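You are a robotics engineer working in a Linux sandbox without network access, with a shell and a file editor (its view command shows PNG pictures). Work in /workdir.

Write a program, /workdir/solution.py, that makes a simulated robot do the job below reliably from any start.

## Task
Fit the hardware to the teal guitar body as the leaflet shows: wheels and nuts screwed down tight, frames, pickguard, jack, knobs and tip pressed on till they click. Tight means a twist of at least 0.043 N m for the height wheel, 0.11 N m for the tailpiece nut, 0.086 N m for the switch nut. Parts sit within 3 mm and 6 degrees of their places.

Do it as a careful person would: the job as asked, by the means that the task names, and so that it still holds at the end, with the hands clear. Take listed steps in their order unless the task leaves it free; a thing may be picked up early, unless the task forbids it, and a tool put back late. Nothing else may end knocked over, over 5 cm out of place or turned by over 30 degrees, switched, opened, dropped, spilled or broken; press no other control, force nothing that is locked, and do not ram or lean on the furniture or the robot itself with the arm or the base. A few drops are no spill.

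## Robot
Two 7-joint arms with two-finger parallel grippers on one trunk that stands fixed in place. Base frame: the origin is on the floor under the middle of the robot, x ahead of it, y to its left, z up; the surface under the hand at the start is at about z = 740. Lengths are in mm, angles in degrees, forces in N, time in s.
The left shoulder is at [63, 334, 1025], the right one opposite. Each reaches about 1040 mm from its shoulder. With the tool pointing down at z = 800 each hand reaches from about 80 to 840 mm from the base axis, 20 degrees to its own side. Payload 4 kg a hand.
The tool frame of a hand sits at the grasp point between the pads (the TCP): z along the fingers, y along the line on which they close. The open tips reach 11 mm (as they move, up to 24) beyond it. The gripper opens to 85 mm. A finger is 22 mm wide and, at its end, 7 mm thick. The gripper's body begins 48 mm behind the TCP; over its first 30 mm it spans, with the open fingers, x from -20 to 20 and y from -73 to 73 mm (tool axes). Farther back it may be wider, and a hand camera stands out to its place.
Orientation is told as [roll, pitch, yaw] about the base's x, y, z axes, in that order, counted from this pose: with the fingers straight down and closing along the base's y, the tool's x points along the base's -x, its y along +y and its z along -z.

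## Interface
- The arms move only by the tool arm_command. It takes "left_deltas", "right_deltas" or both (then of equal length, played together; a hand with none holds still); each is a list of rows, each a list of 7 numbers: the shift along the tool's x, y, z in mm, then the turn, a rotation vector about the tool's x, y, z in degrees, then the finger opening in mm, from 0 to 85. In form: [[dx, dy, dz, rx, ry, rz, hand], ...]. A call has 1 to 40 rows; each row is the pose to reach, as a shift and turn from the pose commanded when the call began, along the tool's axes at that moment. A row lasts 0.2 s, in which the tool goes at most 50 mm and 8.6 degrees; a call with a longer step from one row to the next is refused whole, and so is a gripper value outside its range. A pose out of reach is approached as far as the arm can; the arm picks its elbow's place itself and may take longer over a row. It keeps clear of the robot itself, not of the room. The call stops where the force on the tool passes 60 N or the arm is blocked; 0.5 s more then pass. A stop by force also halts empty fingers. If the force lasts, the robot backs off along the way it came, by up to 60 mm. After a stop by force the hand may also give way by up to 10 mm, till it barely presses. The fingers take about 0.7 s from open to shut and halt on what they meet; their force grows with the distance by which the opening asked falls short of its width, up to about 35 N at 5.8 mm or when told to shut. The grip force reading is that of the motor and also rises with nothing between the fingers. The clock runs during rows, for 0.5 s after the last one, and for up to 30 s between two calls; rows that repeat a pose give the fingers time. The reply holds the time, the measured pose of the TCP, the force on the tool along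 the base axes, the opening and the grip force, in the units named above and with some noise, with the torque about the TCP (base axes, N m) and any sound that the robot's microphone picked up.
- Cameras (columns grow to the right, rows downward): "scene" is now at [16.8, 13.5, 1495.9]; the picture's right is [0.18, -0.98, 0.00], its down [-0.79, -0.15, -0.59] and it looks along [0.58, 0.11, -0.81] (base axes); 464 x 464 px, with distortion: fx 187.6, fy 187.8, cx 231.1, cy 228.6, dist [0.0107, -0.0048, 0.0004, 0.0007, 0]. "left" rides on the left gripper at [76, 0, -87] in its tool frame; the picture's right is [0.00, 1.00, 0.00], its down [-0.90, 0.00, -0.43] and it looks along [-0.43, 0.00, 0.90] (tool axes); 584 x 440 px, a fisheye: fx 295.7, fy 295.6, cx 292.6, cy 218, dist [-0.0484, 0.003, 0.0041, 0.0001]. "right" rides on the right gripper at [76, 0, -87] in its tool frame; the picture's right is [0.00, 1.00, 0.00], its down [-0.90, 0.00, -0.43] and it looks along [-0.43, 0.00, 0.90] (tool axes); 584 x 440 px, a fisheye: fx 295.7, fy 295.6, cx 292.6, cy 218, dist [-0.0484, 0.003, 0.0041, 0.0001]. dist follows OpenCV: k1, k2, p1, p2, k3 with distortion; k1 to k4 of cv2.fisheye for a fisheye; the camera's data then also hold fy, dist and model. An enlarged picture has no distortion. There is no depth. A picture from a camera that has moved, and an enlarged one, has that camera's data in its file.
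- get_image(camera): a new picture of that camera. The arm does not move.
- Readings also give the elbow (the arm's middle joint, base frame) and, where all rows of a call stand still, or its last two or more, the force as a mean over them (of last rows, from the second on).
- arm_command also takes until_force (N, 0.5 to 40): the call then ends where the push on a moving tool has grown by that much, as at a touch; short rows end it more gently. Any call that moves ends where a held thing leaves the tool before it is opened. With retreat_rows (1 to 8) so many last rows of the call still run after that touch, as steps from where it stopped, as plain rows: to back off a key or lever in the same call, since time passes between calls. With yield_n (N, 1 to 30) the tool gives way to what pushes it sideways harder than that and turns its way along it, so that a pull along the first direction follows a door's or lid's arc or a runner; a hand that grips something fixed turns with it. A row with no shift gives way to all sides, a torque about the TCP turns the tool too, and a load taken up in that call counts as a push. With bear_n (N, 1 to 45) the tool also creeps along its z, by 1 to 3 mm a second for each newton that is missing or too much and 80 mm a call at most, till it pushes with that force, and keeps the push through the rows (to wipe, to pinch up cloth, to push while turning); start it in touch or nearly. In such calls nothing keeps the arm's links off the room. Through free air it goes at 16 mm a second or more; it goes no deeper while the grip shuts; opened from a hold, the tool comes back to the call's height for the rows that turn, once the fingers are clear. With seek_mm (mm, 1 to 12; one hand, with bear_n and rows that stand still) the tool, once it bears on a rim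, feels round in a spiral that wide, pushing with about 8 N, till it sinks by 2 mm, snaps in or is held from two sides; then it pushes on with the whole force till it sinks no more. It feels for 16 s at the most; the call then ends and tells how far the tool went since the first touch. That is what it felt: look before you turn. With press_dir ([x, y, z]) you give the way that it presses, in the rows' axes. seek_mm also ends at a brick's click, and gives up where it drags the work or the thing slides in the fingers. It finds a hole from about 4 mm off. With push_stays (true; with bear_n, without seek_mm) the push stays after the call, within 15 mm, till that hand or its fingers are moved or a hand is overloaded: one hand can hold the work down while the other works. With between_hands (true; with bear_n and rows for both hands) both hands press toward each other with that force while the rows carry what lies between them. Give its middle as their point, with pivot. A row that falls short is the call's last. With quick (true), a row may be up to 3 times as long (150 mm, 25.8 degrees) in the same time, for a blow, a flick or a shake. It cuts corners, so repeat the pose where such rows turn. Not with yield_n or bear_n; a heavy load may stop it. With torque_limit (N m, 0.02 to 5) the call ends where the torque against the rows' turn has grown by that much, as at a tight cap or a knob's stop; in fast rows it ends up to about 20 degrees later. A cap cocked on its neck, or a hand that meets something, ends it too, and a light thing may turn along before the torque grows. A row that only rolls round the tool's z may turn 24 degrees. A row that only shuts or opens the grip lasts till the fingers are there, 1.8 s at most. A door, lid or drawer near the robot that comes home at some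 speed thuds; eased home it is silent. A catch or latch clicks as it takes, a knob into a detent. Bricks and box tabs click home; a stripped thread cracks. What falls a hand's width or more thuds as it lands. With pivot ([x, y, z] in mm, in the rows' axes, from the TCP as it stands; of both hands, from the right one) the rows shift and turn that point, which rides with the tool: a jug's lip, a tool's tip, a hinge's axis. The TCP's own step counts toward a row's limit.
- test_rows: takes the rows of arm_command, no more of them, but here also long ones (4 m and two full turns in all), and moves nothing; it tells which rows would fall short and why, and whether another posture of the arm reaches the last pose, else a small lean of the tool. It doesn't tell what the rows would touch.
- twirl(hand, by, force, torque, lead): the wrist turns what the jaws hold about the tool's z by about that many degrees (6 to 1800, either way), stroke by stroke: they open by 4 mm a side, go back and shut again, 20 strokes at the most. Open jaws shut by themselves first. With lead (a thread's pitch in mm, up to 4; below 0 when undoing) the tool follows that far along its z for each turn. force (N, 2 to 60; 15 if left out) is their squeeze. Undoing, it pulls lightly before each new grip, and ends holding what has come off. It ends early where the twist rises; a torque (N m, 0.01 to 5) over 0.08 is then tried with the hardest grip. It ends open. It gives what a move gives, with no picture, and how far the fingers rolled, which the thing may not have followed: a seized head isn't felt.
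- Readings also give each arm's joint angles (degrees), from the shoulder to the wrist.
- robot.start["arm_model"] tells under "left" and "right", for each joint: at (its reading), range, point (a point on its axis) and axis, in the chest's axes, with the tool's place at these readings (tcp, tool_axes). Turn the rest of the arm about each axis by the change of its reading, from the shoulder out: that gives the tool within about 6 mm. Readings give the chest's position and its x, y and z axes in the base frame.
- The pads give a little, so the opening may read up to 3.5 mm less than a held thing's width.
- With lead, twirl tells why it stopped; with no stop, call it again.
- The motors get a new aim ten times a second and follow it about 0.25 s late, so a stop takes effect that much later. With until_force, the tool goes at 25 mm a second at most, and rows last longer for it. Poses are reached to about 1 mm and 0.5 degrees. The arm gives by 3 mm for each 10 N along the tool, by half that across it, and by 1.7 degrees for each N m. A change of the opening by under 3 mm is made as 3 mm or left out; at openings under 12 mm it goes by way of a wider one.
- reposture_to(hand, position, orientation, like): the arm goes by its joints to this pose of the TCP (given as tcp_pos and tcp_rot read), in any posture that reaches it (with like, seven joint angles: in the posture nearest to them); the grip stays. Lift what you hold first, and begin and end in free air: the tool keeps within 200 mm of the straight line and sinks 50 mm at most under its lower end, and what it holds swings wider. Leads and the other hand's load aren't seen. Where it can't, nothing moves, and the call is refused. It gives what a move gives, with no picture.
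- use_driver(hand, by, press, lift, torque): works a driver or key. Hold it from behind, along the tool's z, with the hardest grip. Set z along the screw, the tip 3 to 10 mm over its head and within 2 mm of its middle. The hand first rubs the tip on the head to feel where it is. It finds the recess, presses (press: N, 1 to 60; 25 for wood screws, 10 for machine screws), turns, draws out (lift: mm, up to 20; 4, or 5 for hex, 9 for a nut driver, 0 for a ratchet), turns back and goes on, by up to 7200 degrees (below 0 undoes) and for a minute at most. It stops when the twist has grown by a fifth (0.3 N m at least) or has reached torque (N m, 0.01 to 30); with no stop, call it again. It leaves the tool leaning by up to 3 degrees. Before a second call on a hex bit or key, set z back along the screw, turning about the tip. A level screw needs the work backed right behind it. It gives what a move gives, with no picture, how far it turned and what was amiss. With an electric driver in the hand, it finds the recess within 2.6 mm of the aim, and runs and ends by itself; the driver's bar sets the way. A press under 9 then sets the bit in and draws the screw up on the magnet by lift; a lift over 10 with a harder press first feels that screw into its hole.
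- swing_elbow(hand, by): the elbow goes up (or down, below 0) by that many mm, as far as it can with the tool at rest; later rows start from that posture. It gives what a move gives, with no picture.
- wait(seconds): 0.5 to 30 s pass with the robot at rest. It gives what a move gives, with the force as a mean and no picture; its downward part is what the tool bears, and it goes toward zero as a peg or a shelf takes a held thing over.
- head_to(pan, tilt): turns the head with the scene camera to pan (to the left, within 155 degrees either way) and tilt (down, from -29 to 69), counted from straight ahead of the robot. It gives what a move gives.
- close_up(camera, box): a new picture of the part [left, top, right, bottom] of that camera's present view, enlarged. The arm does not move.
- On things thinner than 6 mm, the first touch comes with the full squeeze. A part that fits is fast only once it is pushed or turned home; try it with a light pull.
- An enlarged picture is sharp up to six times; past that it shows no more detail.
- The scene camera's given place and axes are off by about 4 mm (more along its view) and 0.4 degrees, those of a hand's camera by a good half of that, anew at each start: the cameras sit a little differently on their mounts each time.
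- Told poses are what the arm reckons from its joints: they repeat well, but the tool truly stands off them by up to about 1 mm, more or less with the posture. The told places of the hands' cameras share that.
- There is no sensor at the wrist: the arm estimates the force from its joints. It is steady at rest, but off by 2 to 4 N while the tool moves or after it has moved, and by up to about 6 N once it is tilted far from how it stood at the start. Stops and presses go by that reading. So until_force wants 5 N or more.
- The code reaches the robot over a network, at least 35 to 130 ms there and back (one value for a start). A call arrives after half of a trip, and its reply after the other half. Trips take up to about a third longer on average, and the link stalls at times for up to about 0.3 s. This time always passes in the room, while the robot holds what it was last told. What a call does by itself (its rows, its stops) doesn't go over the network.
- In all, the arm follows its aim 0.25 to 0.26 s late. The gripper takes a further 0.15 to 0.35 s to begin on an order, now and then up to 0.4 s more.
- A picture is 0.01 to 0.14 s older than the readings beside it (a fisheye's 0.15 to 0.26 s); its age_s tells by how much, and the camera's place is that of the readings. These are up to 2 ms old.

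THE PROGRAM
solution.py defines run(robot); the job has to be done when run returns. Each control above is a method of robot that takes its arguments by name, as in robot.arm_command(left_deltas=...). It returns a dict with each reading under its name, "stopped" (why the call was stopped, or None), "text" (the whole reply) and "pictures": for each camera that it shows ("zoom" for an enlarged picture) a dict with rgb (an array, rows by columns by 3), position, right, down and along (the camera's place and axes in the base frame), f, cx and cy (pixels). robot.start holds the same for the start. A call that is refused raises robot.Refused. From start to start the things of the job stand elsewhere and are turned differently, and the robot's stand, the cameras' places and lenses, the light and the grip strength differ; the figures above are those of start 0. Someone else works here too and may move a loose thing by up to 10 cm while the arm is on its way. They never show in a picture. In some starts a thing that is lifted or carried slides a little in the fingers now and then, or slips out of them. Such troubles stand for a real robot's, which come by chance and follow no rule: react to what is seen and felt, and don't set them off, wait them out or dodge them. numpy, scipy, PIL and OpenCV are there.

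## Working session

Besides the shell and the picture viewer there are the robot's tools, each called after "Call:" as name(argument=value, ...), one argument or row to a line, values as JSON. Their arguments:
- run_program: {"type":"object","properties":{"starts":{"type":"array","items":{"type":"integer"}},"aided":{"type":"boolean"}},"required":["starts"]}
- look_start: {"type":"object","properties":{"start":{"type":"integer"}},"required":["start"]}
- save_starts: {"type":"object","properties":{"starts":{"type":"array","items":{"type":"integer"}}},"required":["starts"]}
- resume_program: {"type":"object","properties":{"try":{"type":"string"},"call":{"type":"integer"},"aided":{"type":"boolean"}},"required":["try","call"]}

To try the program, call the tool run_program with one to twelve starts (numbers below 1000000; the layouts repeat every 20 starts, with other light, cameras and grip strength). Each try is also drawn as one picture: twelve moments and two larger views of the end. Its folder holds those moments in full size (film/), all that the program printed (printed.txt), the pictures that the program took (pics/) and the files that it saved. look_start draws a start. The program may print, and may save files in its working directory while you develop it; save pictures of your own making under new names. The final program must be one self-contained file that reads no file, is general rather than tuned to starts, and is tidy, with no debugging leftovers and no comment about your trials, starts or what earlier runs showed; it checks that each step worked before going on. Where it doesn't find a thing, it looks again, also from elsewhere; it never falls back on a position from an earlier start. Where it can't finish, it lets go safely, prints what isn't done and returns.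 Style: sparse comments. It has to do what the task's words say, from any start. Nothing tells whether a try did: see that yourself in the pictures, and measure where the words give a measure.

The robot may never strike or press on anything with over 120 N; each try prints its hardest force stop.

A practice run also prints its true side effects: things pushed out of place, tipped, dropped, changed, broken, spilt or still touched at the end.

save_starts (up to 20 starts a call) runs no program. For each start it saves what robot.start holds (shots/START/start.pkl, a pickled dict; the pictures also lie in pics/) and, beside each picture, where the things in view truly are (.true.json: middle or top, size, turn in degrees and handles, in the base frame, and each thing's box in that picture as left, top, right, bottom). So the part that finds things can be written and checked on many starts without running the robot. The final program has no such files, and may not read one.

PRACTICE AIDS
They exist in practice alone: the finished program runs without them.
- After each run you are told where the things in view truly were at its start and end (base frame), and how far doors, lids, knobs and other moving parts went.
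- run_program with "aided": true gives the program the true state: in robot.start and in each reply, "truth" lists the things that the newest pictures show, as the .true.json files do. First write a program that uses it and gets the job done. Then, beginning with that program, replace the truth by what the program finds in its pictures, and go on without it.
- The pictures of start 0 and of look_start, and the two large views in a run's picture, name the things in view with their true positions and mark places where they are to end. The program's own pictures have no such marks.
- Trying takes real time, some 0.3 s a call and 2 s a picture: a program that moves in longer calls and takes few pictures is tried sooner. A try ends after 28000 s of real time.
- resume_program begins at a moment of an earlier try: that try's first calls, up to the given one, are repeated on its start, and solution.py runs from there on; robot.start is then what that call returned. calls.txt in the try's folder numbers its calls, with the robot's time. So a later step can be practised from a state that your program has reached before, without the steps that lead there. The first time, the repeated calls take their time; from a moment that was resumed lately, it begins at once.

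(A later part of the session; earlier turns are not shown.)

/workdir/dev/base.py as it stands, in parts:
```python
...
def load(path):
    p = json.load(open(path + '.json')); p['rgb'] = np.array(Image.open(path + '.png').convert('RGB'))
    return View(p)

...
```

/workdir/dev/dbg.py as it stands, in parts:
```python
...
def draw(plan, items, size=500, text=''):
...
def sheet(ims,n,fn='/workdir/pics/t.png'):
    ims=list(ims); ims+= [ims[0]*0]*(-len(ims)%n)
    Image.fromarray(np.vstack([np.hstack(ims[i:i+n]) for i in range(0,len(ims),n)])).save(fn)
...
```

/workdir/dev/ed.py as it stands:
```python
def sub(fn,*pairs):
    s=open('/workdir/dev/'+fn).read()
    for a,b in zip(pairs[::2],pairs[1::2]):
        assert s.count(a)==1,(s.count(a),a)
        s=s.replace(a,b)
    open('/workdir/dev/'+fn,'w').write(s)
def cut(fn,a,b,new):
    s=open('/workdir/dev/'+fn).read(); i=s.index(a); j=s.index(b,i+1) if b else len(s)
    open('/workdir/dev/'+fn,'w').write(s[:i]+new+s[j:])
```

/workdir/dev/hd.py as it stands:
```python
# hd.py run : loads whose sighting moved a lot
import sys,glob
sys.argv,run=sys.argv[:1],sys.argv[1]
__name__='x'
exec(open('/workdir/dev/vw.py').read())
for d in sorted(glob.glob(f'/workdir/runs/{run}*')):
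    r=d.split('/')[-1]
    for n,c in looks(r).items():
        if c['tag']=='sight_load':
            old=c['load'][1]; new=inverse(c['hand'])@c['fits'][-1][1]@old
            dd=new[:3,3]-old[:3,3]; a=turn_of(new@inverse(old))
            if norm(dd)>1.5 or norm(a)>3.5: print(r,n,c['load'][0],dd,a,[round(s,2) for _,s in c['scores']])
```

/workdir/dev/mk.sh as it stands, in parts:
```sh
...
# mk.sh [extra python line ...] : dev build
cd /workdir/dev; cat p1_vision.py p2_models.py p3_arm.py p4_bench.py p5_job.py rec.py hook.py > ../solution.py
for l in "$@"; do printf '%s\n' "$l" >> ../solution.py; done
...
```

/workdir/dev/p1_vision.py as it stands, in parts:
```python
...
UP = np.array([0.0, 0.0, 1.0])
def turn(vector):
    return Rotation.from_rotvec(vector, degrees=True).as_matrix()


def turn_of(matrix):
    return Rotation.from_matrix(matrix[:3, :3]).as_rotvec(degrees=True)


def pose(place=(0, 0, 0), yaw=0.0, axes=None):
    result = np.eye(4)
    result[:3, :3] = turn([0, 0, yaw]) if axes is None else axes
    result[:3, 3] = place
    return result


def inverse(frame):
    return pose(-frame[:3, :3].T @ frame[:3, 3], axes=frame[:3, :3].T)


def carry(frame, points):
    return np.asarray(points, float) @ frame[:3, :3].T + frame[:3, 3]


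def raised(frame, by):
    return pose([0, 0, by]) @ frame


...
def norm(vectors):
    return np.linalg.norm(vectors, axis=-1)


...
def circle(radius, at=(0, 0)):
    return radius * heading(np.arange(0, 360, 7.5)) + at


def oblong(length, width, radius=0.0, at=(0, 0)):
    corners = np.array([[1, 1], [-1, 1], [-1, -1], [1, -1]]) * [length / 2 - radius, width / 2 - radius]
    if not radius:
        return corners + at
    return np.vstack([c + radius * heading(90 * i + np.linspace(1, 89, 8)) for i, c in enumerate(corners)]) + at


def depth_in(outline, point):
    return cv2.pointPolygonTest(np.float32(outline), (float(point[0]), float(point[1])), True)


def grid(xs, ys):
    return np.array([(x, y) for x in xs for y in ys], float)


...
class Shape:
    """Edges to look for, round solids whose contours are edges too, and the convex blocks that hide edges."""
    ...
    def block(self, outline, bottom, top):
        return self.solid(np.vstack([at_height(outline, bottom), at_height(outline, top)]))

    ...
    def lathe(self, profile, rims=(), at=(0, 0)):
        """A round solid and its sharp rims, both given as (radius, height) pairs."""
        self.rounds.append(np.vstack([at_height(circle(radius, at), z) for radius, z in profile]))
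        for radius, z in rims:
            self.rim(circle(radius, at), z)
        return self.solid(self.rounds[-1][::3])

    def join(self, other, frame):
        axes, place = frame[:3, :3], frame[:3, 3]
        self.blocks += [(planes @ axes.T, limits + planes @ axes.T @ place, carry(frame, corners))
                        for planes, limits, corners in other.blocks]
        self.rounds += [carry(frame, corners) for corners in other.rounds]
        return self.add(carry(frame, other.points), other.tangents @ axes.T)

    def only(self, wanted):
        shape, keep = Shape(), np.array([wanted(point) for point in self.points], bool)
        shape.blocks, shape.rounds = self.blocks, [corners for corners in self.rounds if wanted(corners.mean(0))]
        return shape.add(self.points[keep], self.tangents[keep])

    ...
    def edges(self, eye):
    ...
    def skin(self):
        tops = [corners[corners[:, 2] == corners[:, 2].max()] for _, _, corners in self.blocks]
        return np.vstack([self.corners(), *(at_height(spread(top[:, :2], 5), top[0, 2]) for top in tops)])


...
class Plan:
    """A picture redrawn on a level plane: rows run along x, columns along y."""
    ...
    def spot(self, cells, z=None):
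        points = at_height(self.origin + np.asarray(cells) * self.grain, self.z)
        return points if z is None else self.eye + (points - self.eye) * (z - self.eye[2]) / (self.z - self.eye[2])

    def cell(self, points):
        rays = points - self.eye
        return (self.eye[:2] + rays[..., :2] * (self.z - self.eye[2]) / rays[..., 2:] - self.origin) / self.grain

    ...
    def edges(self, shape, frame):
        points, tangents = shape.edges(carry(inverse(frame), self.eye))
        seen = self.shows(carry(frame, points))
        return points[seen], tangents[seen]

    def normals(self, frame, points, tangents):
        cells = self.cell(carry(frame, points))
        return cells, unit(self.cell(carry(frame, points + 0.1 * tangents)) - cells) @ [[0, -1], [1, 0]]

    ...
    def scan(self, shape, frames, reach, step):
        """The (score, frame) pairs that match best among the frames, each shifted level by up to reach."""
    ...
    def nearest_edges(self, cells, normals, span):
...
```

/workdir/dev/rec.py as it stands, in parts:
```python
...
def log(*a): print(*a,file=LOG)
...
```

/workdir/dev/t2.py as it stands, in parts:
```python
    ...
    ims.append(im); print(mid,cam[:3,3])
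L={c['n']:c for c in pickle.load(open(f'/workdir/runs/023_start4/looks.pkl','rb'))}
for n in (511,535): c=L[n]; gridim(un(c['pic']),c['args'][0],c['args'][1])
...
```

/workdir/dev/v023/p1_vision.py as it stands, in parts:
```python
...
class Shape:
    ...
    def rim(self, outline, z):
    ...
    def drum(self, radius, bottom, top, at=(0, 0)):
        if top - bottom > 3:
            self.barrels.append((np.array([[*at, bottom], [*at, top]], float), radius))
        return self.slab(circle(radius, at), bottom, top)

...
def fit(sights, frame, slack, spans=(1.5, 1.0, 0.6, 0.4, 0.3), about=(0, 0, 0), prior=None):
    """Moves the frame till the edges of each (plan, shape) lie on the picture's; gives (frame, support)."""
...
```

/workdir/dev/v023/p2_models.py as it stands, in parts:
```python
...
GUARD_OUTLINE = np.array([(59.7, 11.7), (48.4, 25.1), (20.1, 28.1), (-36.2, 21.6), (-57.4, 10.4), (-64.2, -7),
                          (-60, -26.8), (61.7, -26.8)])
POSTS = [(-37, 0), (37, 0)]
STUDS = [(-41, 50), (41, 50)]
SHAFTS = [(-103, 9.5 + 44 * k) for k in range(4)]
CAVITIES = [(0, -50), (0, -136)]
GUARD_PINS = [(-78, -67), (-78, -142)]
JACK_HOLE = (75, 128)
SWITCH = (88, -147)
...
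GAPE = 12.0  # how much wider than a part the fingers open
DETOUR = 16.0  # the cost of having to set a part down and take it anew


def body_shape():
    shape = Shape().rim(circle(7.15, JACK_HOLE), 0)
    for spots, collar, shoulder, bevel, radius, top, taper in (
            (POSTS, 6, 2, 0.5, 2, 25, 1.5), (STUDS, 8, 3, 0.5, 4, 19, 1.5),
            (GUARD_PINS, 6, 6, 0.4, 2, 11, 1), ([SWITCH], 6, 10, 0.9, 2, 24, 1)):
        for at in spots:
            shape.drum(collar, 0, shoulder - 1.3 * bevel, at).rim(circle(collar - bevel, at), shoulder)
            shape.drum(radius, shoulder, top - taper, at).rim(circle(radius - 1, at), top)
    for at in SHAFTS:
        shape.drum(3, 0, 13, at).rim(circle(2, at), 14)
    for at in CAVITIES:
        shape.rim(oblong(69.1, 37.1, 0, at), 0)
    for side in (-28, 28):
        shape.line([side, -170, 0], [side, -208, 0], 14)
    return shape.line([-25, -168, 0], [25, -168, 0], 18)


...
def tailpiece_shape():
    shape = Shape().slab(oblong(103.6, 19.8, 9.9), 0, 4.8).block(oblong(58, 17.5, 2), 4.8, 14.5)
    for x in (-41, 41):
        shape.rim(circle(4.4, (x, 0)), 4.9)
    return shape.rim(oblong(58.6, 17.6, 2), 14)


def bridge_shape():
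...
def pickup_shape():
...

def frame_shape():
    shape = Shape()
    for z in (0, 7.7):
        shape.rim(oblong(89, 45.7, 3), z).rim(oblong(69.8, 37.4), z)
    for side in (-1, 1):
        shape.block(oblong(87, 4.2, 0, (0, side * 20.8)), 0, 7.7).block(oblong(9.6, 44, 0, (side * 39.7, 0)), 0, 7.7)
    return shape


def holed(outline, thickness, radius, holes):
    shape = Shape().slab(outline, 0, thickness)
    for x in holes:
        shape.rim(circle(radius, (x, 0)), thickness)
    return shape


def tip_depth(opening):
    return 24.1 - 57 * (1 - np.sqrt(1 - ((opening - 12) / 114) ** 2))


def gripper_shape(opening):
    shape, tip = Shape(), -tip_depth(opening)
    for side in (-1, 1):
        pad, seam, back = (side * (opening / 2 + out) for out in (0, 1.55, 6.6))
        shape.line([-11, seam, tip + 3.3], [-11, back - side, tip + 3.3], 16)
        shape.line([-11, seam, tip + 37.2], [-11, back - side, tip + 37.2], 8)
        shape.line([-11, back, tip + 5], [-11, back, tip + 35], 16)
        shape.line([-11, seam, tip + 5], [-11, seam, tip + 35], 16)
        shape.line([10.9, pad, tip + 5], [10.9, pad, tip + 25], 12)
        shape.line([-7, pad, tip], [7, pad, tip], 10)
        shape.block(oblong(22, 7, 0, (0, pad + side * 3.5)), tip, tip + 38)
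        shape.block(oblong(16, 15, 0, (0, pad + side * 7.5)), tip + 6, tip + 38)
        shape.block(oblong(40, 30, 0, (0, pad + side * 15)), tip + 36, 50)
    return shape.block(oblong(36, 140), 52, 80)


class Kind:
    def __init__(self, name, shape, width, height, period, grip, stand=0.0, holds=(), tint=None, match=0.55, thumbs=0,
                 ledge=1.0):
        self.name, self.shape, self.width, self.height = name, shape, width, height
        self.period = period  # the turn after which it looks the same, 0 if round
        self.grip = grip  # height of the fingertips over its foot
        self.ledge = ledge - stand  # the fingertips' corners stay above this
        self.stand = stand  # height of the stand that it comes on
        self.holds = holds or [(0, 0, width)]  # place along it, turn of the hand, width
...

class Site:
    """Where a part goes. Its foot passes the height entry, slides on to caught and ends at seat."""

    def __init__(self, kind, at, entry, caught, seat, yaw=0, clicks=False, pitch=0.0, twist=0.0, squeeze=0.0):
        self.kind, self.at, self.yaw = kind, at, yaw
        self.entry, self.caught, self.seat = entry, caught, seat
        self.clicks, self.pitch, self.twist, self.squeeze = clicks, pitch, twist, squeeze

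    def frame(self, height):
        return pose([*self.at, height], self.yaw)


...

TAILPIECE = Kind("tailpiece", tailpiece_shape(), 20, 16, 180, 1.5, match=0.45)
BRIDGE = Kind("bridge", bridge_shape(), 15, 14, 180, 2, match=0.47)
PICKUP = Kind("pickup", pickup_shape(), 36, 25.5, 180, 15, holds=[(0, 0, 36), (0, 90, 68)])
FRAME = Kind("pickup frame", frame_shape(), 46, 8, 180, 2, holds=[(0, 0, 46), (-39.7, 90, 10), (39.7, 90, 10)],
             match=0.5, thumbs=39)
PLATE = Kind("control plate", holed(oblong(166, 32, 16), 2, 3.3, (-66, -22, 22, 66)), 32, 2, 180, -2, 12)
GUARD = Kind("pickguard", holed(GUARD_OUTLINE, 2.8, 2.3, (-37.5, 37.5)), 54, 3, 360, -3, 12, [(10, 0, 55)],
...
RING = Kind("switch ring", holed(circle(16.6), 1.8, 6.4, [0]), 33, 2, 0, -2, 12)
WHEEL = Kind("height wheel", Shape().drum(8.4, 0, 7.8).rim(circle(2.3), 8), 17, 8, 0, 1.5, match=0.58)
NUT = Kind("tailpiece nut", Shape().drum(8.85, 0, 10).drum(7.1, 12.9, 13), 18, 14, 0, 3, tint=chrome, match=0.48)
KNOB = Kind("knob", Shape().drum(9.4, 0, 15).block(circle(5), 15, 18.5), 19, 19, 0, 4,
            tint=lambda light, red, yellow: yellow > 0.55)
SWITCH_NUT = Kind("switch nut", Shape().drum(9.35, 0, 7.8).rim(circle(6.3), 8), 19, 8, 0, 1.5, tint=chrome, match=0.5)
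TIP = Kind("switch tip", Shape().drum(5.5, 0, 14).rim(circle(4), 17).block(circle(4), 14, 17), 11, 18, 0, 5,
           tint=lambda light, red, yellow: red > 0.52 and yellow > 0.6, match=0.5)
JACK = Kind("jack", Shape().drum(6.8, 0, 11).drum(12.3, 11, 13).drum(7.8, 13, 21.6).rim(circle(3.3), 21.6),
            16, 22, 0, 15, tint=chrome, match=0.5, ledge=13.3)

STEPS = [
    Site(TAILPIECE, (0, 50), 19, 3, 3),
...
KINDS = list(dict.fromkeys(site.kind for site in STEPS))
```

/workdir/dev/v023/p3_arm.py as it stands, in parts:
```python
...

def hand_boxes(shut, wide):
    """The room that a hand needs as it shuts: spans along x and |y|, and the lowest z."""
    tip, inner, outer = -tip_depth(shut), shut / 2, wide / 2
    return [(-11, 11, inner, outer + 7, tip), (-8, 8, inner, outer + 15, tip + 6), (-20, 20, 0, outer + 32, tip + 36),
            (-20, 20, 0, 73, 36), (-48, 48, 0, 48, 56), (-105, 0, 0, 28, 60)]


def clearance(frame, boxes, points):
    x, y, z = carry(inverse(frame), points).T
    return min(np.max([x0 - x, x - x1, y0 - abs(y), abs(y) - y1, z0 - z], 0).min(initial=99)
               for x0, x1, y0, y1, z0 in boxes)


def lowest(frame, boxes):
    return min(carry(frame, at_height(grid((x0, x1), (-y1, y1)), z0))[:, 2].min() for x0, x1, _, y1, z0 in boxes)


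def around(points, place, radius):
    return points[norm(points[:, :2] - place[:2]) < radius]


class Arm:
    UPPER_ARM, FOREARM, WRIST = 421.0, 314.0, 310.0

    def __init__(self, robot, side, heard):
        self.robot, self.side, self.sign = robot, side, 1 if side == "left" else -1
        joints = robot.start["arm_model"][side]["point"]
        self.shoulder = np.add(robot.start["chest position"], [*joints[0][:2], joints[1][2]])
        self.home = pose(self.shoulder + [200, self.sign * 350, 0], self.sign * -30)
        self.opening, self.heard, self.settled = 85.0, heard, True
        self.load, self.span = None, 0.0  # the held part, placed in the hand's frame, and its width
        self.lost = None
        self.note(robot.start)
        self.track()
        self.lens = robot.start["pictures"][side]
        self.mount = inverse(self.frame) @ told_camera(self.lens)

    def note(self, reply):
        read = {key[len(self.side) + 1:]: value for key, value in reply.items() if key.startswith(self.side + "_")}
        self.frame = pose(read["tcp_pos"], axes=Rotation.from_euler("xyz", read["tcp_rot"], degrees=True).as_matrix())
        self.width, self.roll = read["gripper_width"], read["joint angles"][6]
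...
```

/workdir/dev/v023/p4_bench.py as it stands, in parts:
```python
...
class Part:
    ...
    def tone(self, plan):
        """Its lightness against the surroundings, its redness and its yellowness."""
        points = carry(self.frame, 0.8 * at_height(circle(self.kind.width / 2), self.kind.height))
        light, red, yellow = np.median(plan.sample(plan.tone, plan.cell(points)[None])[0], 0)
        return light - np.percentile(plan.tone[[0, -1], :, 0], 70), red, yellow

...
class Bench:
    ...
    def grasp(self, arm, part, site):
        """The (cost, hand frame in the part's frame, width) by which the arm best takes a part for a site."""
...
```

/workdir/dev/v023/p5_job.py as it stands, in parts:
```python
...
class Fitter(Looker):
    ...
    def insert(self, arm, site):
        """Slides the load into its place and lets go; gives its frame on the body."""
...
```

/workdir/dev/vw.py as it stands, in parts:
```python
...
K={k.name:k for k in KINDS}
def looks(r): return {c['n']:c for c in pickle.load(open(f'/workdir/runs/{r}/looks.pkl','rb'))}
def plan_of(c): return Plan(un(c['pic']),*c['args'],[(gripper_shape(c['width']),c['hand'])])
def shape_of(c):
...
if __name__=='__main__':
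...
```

View /workdir/pics/t.png

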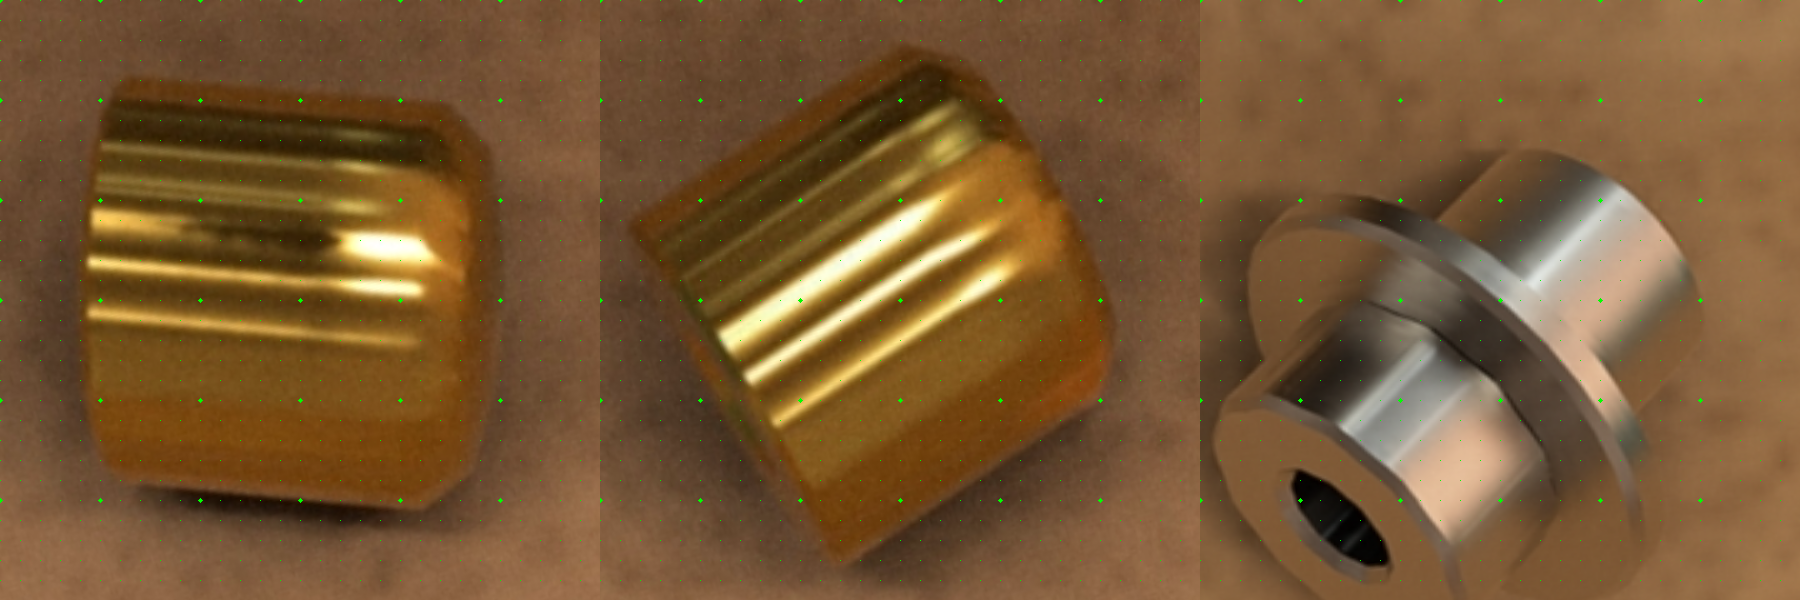

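```bash
cd /workdir/dev; cat > t.py <<'E'
from ed import *
cut('p2_models.py','def body_shape():','    for at in CAVITIES:\n        shape.rim','''def body_shape():
    shape = Shape().rim(circle(7.15, JACK_HOLE), 0)
    for spots, radius, foot, bevel, crown in (
            (POSTS, 6, 0, 1.35, (5.5, 2)), (POSTS, 2, 2, 23.5, (1, 25)),
            (STUDS, 8, 0, 2.35, (7.5, 3)), (STUDS, 4, 3, 17.5, (3, 19)),
            (GUARD_PINS, 6, 0, 5.5, (5.6, 6)), (GUARD_PINS, 2, 6, 10, (1, 11)),
            ([SWITCH], 6, 0, 8.8, (5.1, 10)), ([SWITCH], 2, 10, 23, (1, 24)), (SHAFTS, 3, 0, 13, (2, 14))):
        for at in spots:
            shape.lathe([(radius, foot), (radius, bevel), crown], [crown], at)
''')
cut('p2_models.py','def tip_depth(','def tip_depth(' if False else 'def gripper_shape','''def washer(radius, bore, foot, top, bevel):
    crown = (radius - bevel, top)
    return [(radius, foot + bevel / 2), (radius, top - bevel), crown], [crown, (bore, top)]


def cap(radius, bore, shoulder, crown, rims):
    profile = [(radius - 0.5, 0), (radius, 0.5), (radius, shoulder), crown]
    return Shape().lathe(profile, [(bore, 0), profile[0], *rims])


def jack_shape():
    shape = Shape().lathe([(6.8, 0), (6.8, 11)], [(6.8, 0)])
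    shape.lathe([(12.4, 11), (12.4, 12.5), (11.9, 13)], [(12.4, 11), (11.9, 13)])
    return shape.lathe(*washer(7.85, 3.7, 13, 22, 0.6)).rim(circle(3.1), 21.95)


def tip_depth(opening):
    return 24.1 - 57 * (1 - np.sqrt(1 - ((opening - 12) / 114) ** 2))


''')
sub('p2_models.py','Shape().drum(8.4, 0, 7.8).rim(circle(2.3), 8)','Shape().lathe(*washer(8.35, 2.3, 0, 8, 0.4))',
'Shape().drum(8.85, 0, 10).drum(7.1, 12.9, 13)','cap(8.85, 4.3, 10.6, (7.1, 13.2), [(8.85, 10.6), (7.1, 13.2)])',
'Shape().drum(9.4, 0, 15).block(circle(5), 15, 18.5)','cap(9.4, 3.3, 15.8, (7.1, 18.3), [])',
'Shape().drum(9.35, 0, 7.8).rim(circle(6.3), 8)','Shape().lathe(*washer(9.35, 6.3, 0, 8, 0.4))',
'Shape().drum(5.5, 0, 14).rim(circle(4), 17).block(circle(4), 14, 17)','cap(5.5, 2.3, 14.5, (4.05, 17.3), [(4.05, 17.3)])',
'Shape().drum(6.8, 0, 11).drum(12.3, 11, 13).drum(7.8, 13, 21.6).rim(circle(3.3), 21.6)','jack_shape()')
E
python3 t.py; cat > ih.py <<'E'
# in-hand fits on logged looks
import sys,glob
sys.argv,args=sys.argv[:1],sys.argv[1:]
__name__='x'
exec(open('/workdir/dev/vw.py').read())
res={}; ims=[]
for d in sorted(glob.glob(f'/workdir/runs/{args[0]}*')):
    r=d.split('/')[-1]; prev=None
    for n,c in looks(r).items():
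        if c['tag']=='examine': prev=1
        if c['tag']=='sight_load' and prev and not K[c['load'][0]].period:
            prev=None; k=K[c['load'][0]]; old=c['load'][1]; pl=plan_of(c); sh=Shape().join(k.shape,old); mid=carry(old,[0,0,k.height/2])
            sc,g=pl.scan(sh,[c['hand']],1.5,0.5)[0]
            o=[sc]
            for slack in ([2,1,.2,.3,.3,.3],[2,1,5,.3,.3,.3],[2,1,.2,.3,9,.3]):
                f,s=fit([(pl,sh)],g,slack,about=mid); new=inverse(c['hand'])@f@old
                if slack[2]>1: o+=[new[2,3]-old[2,3]]
                elif slack[4]>1: o+=[turn_of(new@inverse(old))[1]]
                else:
                    o+=[s,*(new[:2,3]-old[:2,3]),new[0,3]-(inverse(c['hand'])@c['fits'][-1][1]@old)[0,3]]
                    if len(res.get(k.name,[])) in (0,5) and k is not RING: ims.append(draw(pl,[(sh,f)],600,f'{r} {n}')[130:-130,130:-130])
            res.setdefault(k.name,[]).append(o)
print('score support dx dy dx_vs_old freez freepitch')
for k,v in res.items(): v=np.array(v); print(k,len(v),'mean',np.median(v,0),'sd',v.std(0))
sheet(ims,6)
E
python3 ih.py 023
```

```text
score support dx dy dx_vs_old freez freepitch
height wheel 16 mean [ 0.72  0.5   0.16  0.01  0.02  2.94 -4.  ] sd [0.03 0.1  0.37 0.11 0.35 0.38 0.6 ]
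tailpiece nut 16 mean [ 0.73  0.73  0.11  0.01 -0.23  0.03  1.12] sd [0.02 0.05 0.19 0.06 0.04 0.44 0.44]
jack 9 mean [ 0.72  0.69  0.37 -0.03  0.03 -0.95 -1.06] sd [0.03 0.04 0.35 0.08 1.58 0.79 0.7 ]
knob 29 mean [ 0.78  0.79  0.1  -0.04 -0.33  0.22  0.64] sd [0.02 0.06 0.27 0.13 0.25 0.41 1.26]
switch ring 8 mean [ 0.67  0.69  0.29 -0.1  -0.    1.61 -0.7 ] sd [0.05 0.09 0.59 0.13 0.27 0.76 0.64]
switch nut 8 mean [ 0.69  0.47  0.11 -0.04 -0.04  2.69 -2.69] sd [0.03 0.04 0.28 0.1  0.11 0.26 0.76]
switch tip 7 mean [ 0.74  0.84  0.15 -0.04 -0.33 -0.39 -0.34] sd [0.01 0.06 0.23 0.07 0.02 0.29 0.41]
```

View /workdir/pics/t.png

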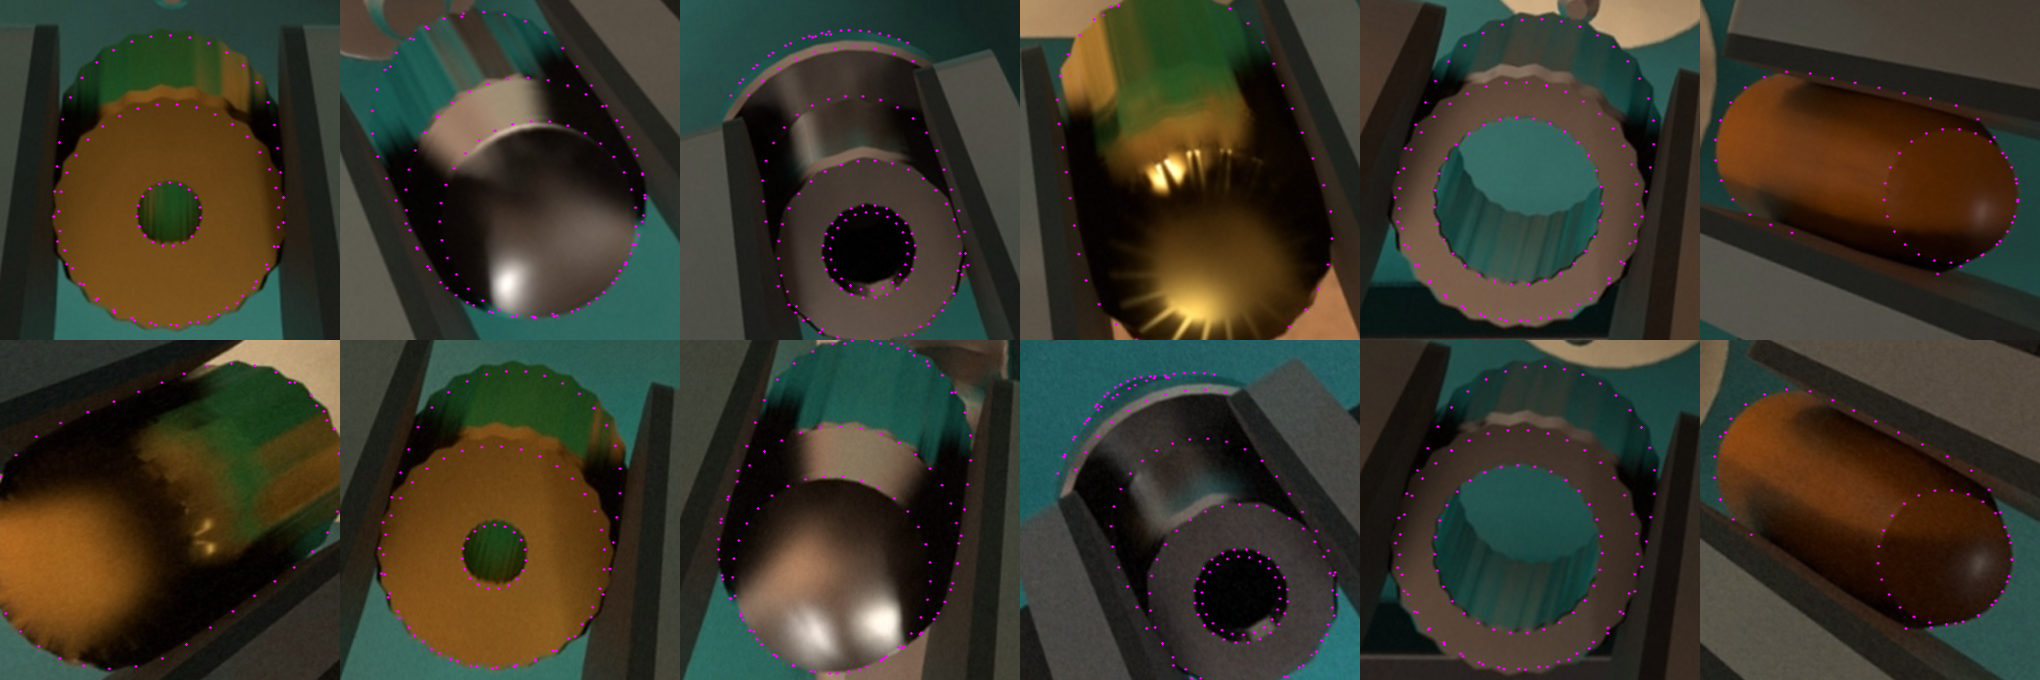

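```bash
cd /workdir/dev; nproc; cat > tn.py <<'E'
import sys,glob
sys.argv,args=sys.argv[:1],sys.argv[1:]
__name__='x'
exec(open('/workdir/dev/vw.py').read()); cv2.setNumThreads(1)
def jk(a,b,c,d,e,f,g,h):
    s=Shape().lathe([(6.8, 0), (6.8, 11)], [(6.8, 0)]).lathe([(a, 11), (a, 13-b), (a-b, 13)], [(a, 11), (a-b, 13)])
    return s.lathe(*washer(c, d, 13, e, f)).rim(circle(g), e)
def fr(l,w,r,il,iw,top,bev):
    s=Shape().rim(oblong(l,w,r),bev).rim(oblong(l-2*bev,w-2*bev,r),top).rim(oblong(il,iw),0).rim(oblong(il,iw),top)
    for side in (-1, 1): s.block(oblong(85, (w-iw)/2-bev, 0, (0, side * ((w+iw)/4-bev/2))), 0, top).block(oblong((l-il)/2-bev, 42, 0, (side * ((l+il)/4-bev/2), 0)), 0, top)
    return s
M={'height wheel':(lambda r,b,t,v:Shape().lathe(*washer(r,b,0,t,v)),[8.6,2.3,8,.4]),'switch nut':(lambda r,b,t,v:Shape().lathe(*washer(r,b,0,t,v)),[9.6,6.3,8,.4]),
'jack':(jk,[12.3,.5,7.85,3.7,22,.6,3.1,0]),'switch ring':(lambda r,t,b:holed(circle(r),t,b,[0]),[16.6,1.8,6.4]),
'pickup frame':(fr,[89.3,46,3,69.8,37.4,7.9,.4]),'control plate':(lambda l,w,t,b:holed(oblong(l,w,w/2),t,b,(-66,-22,22,66)),[166,32,2,3.3])}
name=args[0]; make,p=M[name]; k=K[name]; data=[]
for d in sorted(glob.glob(f'/workdir/runs/023*')):
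    prev=None
    for n,c in looks(d.split('/')[-1]).items():
        if c['tag']=='examine': prev=c
        if c['tag']=='sight_load' and prev and c['load'][0]==name:
            pl=plan_of(c); data.append([pl,pl.scan(k.shape,[c['hand']@c['load'][1]],1.5,.5)[0][1],c['hand']@c['load'][1]]); prev=None
data=data[::len(data)//8]
def ev(p):
    sh=make(*p); o=[]
    for d in data:
        f,s=fit([(d[0],sh)],d[1],[2,2,.3,.3,.3,1],(.6,.4,.3,.3),prior=d[2]); c,nn=d[0].normals(f,*d[0].edges(sh,f)); g,w=d[0].nearest_edges(c,nn,.5); o.append(np.mean(w*np.exp(-(g/.2)**2)))
    return np.mean(o)
for d in data: d[1]=fit([(d[0],make(*p))],d[1],[2,2,.3,.3,.3,1],prior=d[2])[0]
p=np.array(p,float); best=b0=ev(p)
for st in (.25,.12,.12,.06):
    for i in range(len(p)):
        for sg in (1,-1):
            q=p.copy(); q[i]+=sg*st
            if q[i]<0.01: continue
            v=ev(q)
            if v>best: best,p=v,q; break
print(name,p,round(b0,3),round(best,3))
E
for k in 'height wheel' 'switch nut' jack 'switch ring' 'pickup frame' 'control plate'; do OMP_NUM_THREADS=1 python3 tn.py "$k" & done; wait
cat > fe.py <<'E'
import sys,glob,re,numpy as np
np.set_printoptions(suppress=True,precision=2)
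D={}
for f in sorted(sum([glob.glob(f'/workdir/runs/{r}*/log.txt') for r in sys.argv[1:]],[])):
    cur=[]
    for l in open(f):
        if l.startswith('> insert'): cur=[]
        if l.startswith('  FELT'): cur.append(l.split())
        if l.startswith('  FOOT') and cur: D.setdefault(cur[0][1],[]).append(f"{len(cur)}"+(f"({float(cur[0][5]):.0f})" if len(cur)>1 else '')); cur=[]
for k,v in D.items(): print(k,' '.join(v))
E
python3 fe.py 023
```

```text
2
switch ring [16.85  2.05  6.46] 0.523 0.587
control plate [166.55  32.37   2.31   3.05] 0.384 0.51
switch nut [9.79 6.18 7.93 0.34] 0.535 0.747
height wheel [8.79 2.3  7.81 0.34] 0.609 0.765
pickup frame [89.06 46.25  2.81 69.61 37.27  7.53  0.15] 0.538 0.656
jack [12.23  0.62  7.98  3.7  21.82  0.6   3.1   0.  ] 0.523 0.593
tailpiece 1 1 1 1 1 1 1 1
height_wheel 1 1 1 8(24) 1 1 1 1 1 1 1 1 1 2(23) 1 1
bridge 2(27) 1 1 1 1 1 1 1
tailpiece_nut 1 1 1 1 1 1 1 1 1 1 1 1 1 1 1 1
pickup 1 1 1 1 1 1 1 1 1 1 1 1 1 1 1
pickguard 1 1 1 1 1 1 1 2(11)
pickup_frame 5(13) 1 3(13) 1 3(13) 1 1 1 1 1 2(13) 1 3(12) 3(12) 2(13) 1
jack 1 4(-2) 7(-1) 1 1 1 1
control_plate 3(14) 1 2(14) 2(13) 1 5(13) 1 6(13)
knob 1 3(12) 3(12) 1 1 7(12) 3(14) 1 8(12) 1 1 1 1 1 1 1 1 14(9) 3(12) 8(13) 1 3(12) 2(12) 2(12) 4(12) 7(12) 1 4(12) 3(13)
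switch_ring 1 1 3(9) 1 3(9) 3(9) 1 3(10)
switch_nut 1 1 1 1 1 1 1 1
switch_tip 1 1 1 1 1 1 1
```

```bash
cd /workdir/dev
cat > t.py <<'E'
from ed import *
cut('p2_models.py','def frame_shape():','def holed(','''def frame_shape():
    shape = Shape()
    for z in (0.1, 7.6):
        shape.rim(oblong(89, 46.1, 2.8), z).rim(oblong(69.6, 37.3), z)
    for side in (-1, 1):
        shape.block(oblong(85, 4.2, 0, (0, side * 20.8)), 0, 7.6).block(oblong(9.6, 42, 0, (side * 39.6, 0)), 0, 7.6)
    return shape


''')
cut('p2_models.py','def jack_shape():','def tip_depth(','''def jack_shape():
    shape = Shape().lathe([(6.8, 0), (6.8, 11)], [(6.8, 0)])
    shape.lathe([(12.3, 11), (12.3, 12.4), (11.7, 13)], [(12.3, 11), (11.7, 13)])
    return shape.lathe(*washer(8, 3.7, 13, 21.9, 0.6)).rim(circle(3.1), 21.9)


''')
cut('p2_models.py','class Kind:','class Site:','''def hand_boxes(shut, wide):
    """The room that a hand needs as it shuts: spans along x and |y|, and the lowest z."""
    tip, inner, outer = -tip_depth(shut), shut / 2, wide / 2
    return [(-11, 11, inner, outer + 7, tip), (-8, 8, inner, outer + 15, tip + 6), (-20, 20, 0, outer + 32, tip + 36),
            (-20, 20, 0, 73, 40), (-48, 48, 0, 48, 70), (-105, 0, 0, 28, 60)]


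def clearance(frame, boxes, points):
    x, y, z = carry(inverse(frame), points).T
    return min(np.max([x0 - x, x - x1, y0 - abs(y), abs(y) - y1, z0 - z], 0).min(initial=99)
               for x0, x1, y0, y1, z0 in boxes)


def lowest(frame, boxes):
    return carry(frame, [(x, y, z0) for x0, x1, _, y1, z0 in boxes for x in (x0, x1) for y in (-y1, y1)])[:, 2].min()


class Kind:
    def __init__(self, name, shape, width, height, grip, period=0, holds=(), ledge=1.0, stand=0.0, tilts=(),
                 thumbs=0, tint=None, match=0.55):
        self.name, self.shape, self.width, self.height = name, shape, width, height
        self.grip = grip  # height of the fingertips over its foot
        self.period = period  # the turn after which it looks the same, 0 if round
        self.holds = holds or [(0, 0, width)]  # place along it, turn of the hand, width
        self.ledge = ledge  # the fingertips' corners stay this far over the ground
        self.stand = stand  # height of the stand that it comes on
        self.tilts = (0, *tilts)  # turns about its x at which it comes to rest
        self.thumbs = thumbs  # the opening of the fingers that press it
        self.tint = tint or (lambda light, red, yellow: True)
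        self.match = match  # the least score of its edges in a close look
        self.skin = shape.skin()
        self.radius = norm(self.skin[:, :2]).max()
        self.hull = hull_of(self.skin)
        self.outline = shape.only(lambda point: not period or depth_in(self.hull, point) < 2)
        self.rests = [pose(stand * UP)] * bool(stand) + [self.rest(tilt) for tilt in self.tilts]

    def rest(self, tilt):
        """Its frame when it lies on the ground at a tilt, its middle over the origin."""
        frame = pose(axes=turn([tilt, 0, 0])) @ pose(-UP * self.height / 2)
        return raised(frame, -carry(frame, self.skin)[:, 2].min())

    def yaws(self, rest, step):
        return np.arange(0, 360 if abs(rest[2, 2]) < 0.9 else self.period or 1, step)

    @functools.cache
    def grasps(self, stand):
        """Ways to hold it when it stands upright, as (cost, hand frame, width), the cheapest first."""
        found = []
        for along, yaw, width in self.holds:
            for spin, pitch, roll in itertools.product(range(0, 360, 180 if self.period else 15), range(-39, 40, 3),
                                                       range(-9, 10, 3) if self.period else [0]):
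                droop = np.sin(np.radians([abs(pitch), abs(roll)])) @ [11, width / 2 + 7]
                tips = pose([along, 0, max(self.grip, self.ledge - stand + droop)], yaw + spin)
                hand = tips @ pose(axes=turn([roll, 0, 0]) @ turn([0, pitch, 0])) @ pose(UP * tip_depth(width))
                found.append((abs(pitch) + abs(roll) * (3 if stand else 25) + yaw / 15, hand, width))
        return sorted(found, key=lambda grasp: grasp[0])

    @functools.cache
    def rescues(self, tilt):
        """Ways to hold it when it lies toppled; the cheap ones can set it down at a lesser tilt."""
        width, goal = 2 * self.skin[:, 0].max(), min(other for other in self.tilts if other >= tilt - 90)
        waist = self.skin[self.skin[:, 0] > width / 2 - 1]
        waist = np.linspace(waist[:, None], waist, 5).reshape(-1, 3)
        shifts, found = np.insert(grid(range(-12, 13), np.arange(-12, 16, 0.5)), 1, 0, 1), []
        for spin, pitch, end in itertools.product((-90, 90), range(-STEEPEST, STEEPEST + 1, 3), (goal, tilt)):
            tips = pose(UP * self.height / 2, axes=turn([pitch - tilt, 0, 0]) @ turn([0, 0, spin]))
            hand, lean = tips @ pose(UP * tip_depth(width)), max(abs(pitch), abs(pitch - tilt + end))
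            x, _, z = (carry(inverse(tips), waist) - shifts[:, None]).T
            cover = np.minimum(11 - abs(x), z).clip(0, 3).mean(0) / 3
            for rest, least in ((self.rest(tilt), 0.8), (self.rest(end), -1)):
                cover *= lowest(rest @ hand, hand_boxes(width, width)) + shifts @ (rest @ hand)[2, :3] > least
            best = np.argmax(cover - norm(shifts) / 100)
            if lean <= STEEPEST and cover[best] > 0.15:
                cost = DETOUR + lean if end == tilt else lean / 30 + 5 * (1 - cover[best])
                found.append((cost, hand @ pose(shifts[best]), width))
        return sorted(found, key=lambda grasp: grasp[0])


''')
cut('p2_models.py','TAILPIECE = Kind(','STEPS = [','''def gold(light, red, yellow):
    return yellow > 0.55


def amber(light, red, yellow):
    return red > 0.52 and yellow > 0.6


TAILPIECE = Kind("tailpiece", tailpiece_shape(), 20, 16, 1.5, period=180, match=0.45)
BRIDGE = Kind("bridge", bridge_shape(), 15, 14, 2, period=180, match=0.47)
PICKUP = Kind("pickup", pickup_shape(), 36, 25.5, 15, period=180, holds=[(0, 0, 36), (0, 90, 68)], tilts=(90, 180))
FRAME = Kind("pickup frame", frame_shape(), 46, 8, 2, period=180, holds=[(0, 0, 46), (-39.7, 90, 10), (39.7, 90, 10)],
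             thumbs=39, match=0.5)
PLATE = Kind("control plate", holed(oblong(166.4, 32.3, 16.15), 2.2, 3.3, (-66, -22, 22, 66)), 32, 2, -2, period=180,
             ledge=0.2, stand=12)
GUARD = Kind("pickguard", holed(GUARD_OUTLINE, 2.8, 2.3, (-37.5, 37.5)), 54, 3, -3, period=360, holds=[(10, 0, 55)],
             ledge=0.4, stand=12, thumbs=12)
RING = Kind("switch ring", holed(circle(16.85), 2, 6.45, [0]), 33, 2, -2, ledge=0.2, stand=12)
WHEEL = Kind("height wheel", Shape().lathe(*washer(8.75, 2.3, 0, 7.9, 0.35)), 17, 8, 1.5, match=0.58)
NUT = Kind("tailpiece nut", cap(8.85, 4.3, 10.6, (7.1, 13.2), [(8.85, 10.6), (7.1, 13.2)]), 18, 14, 3,
           tilts=(90, 180), tint=chrome, match=0.48)
KNOB = Kind("knob", cap(9.4, 3.3, 15.8, (7.1, 18.3), []), 19, 19, 4, tilts=(90, 180), tint=gold)
SWITCH_NUT = Kind("switch nut", Shape().lathe(*washer(9.75, 6.2, 0, 7.9, 0.35)), 19, 8, 1.5, tint=chrome, match=0.5)
TIP = Kind("switch tip", cap(5.5, 2.3, 14.5, (4.05, 17.3), [(4.05, 17.3)]), 11, 18, 5, tilts=(90, 180), tint=amber,
           match=0.5)
JACK = Kind("jack", jack_shape(), 16, 22, 15, ledge=13.3, tilts=(63.5, 116, 180), tint=chrome, match=0.5)

''')
sub('p2_models.py','DETOUR = 16.0','STEEPEST = 57  # the most that a hand leans\nDETOUR = 16.0')
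sub('p1_vision.py','def grid(xs, ys):','''def hull_of(points):
    return cv2.convexHull(np.float32(points[:, :2]))[:, 0].astype(float)


def grid(xs, ys):''')
cut('p3_arm.py','def hand_boxes(','def around(','')
E
python3 t.py; cat > ex.py <<'E'
# all rests/rivals on logged examines
import sys,glob,time
sys.argv,args=sys.argv[:1],sys.argv[1:]
__name__='x'
exec(open('/workdir/dev/vw.py').read()); cv2.setNumThreads(1)
def table(pl,middle,kinds,floor=740):
    o={}
    for k in kinds:
        for i,rest in enumerate(k.rests):
            z=carry(rest,UP*k.height/2)[2]; spot=pl.spot(pl.cell(middle),floor+z)-UP*z
            fr=[pose(spot,y)@rest for y in k.yaws(rest,min(8,90/k.radius))]
            s,f=pl.scan(k.shape,fr,8,0.5+max(k.radius,17)/150)[0]; o[k.name,i]=(s,len(pl.edges(k.shape,f)[0]),f,Part(k,f).tone(pl))
    return o
R=[k for k in KINDS if not k.period]; out=[]
if args[0]=='lying':
    for r in ('0','7'):
        for c in pickle.load(open(f'/workdir/runs/025_start{r}/out.pkl','rb')):
            mid=c['mid']+(np.array([3,-6,3.]) if c['kind']=='jack' else 0)
            if c['kind']=='jack': mid=np.array([526.,-279,751])
            pl=Plan(un(c['pic']),c['cam'],mid,31,0.11); out.append((r,0,c['kind'],int(c['kind']!='switch nut'),table(pl,mid,R)))
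    for r,ns in (('023_start4',(508,511,515,530,535,546,550,551)),('023_start8',(755,759,766,426,453))):
        L=looks(r)
        for n in ns: c=L[n]; out.append((r,n,'knob' if n>500 else 'jack',1,table(plan_of(c),c['args'][1],R)))
else:
    for d in args:
        prev=None
        for n,c in looks(d).items():
            if c['tag']=='examine': prev=c
            if c['tag']=='sight_load' and prev:
                k=K[c['load'][0]]
                if len(k.rests)>1 or not k.period: out.append((d,prev['n'],k.name,0,table(plan_of(prev),prev['args'][1],[k] if k.period else R,740 if prev['args'][1][2]<780 else 787)))
                prev=None
pickle.dump(out,open(f'/tmp/ex_{args[0]}.pkl','wb'))
E
export OMP_NUM_THREADS=1; (python3 ex.py lying; python3 ex.py 023_start4 ) & python3 ex.py 023_start8 023_start13 023_start21; wait; cat > t3.py <<'E'
import pickle,glob
for f in sorted(glob.glob('/tmp/ex_*.pkl')):
  rows={}
  for r,n,k,i,o in pickle.load(open(f,'rb')):
    t=o[k,i]; same=max([(v[0],a[1]) for a,v in o.items() if a[0]==k and a[1]!=i],default=(0,0)); oth=max([(v[0],a[0][:2]+a[0][-2:]+str(a[1])) for a,v in o.items() if a[0]!=k],default=(0,''))
    rows.setdefault((k,i),[]).append(f'{t[0]*100:.0f}/{same[0]*100:.0f}r{same[1]}/{oth[0]*100:.0f}{oth[1]}')
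  for k,v in rows.items(): print(k,' '.join(v))
E
python3 t3.py
```

```text
('height wheel', 0) 73/0r0/57swip1 84/0r0/65swip1
('tailpiece nut', 0) 54/42r1/43swip1 56/41r1/44swip1
('pickup', 0) 79/67r2/0 80/62r2/0
('pickguard', 0) 77/48r1/0
('jack', 0) 79/68r3/69taut2
('control plate', 0) 87/52r1/0
('knob', 0) 66/59r2/63swip1 66/57r2/64swip1
('switch ring', 0) 83/58r1/52knob1
('switch nut', 0) 75/0r0/65swip1
('switch tip', 0) 73/60r2/36knob1
('height wheel', 0) 70/0r0/56swip1 81/0r0/62swip1 78/0r0/62swip1 82/0r0/70taut2 72/0r0/57taut0 76/0r0/62swip1
('tailpiece nut', 0) 59/43r1/45swip1 62/45r2/46heel0 56/44r1/48heel0 62/43r2/50swip1 60/44r2/45swip1 58/44r2/48swip1
('pickup', 0) 77/67r2/0 75/58r2/0 82/68r2/0 81/67r2/0 78/68r2/0 78/61r2/0
('pickguard', 0) 70/46r1/0 80/49r1/0 73/49r1/0
('control plate', 0) 86/57r1/0 88/55r1/0 88/54r1/0
('knob', 0) 63/55r2/63swip1 64/54r2/59swip1 64/56r2/59swip1 66/59r2/61swip1 67/59r2/63swip1 68/61r2/62swip1 69/58r2/66swip1 63/58r2/65swip1 66/57r2/58swip1 68/59r1/65swip1 66/58r2/61swip1
('switch ring', 0) 83/55r1/52knob1 86/57r1/53knob1 83/60r1/53swip0
('switch nut', 0) 80/0r0/70swip1 79/0r0/69swip1 67/0r0/51swip0
('switch tip', 0) 65/54r2/34knob1 73/58r2/35knob1 67/58r2/36knob1
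('jack', 0) 80/69r3/68heel0 61/50r3/49knob1 68/63r3/63knob1
('tailpiece nut', 1) 50/40r0/56swip2 55/49r0/59swip0 60/38r0/55swip1 58/41r0/44knob0 49/39r0/58swip1 56/44r0/57swip0 64/45r0/50swip1 70/46r0/60swip1
('jack', 1) 53/42r2/58swip1 58/44r2/50swip2 67/57r2/57knob0 53/42r2/45swip1 42/29r2/47swip1 42/29r2/52swip1
('switch nut', 0) 50/0r0/61swip1 58/0r0/65swip1 78/0r0/52heel0 19/0r0/44swip1
('switch tip', 1) 76/46r2/56knob1 72/53r0/56knob1 70/36r0/43taut1 73/30r0/47taut1
('knob', 1) 68/56r0/70swip1 74/52r2/62swip1 77/55r0/72swip1 70/59r0/68swip1 67/52r2/71swip1 75/55r0/70swip1 71/54r0/65taut1 70/58r0/66taut1 69/61r0/73swip1 69/51r0/60swip1 70/51r0/61swip1
```

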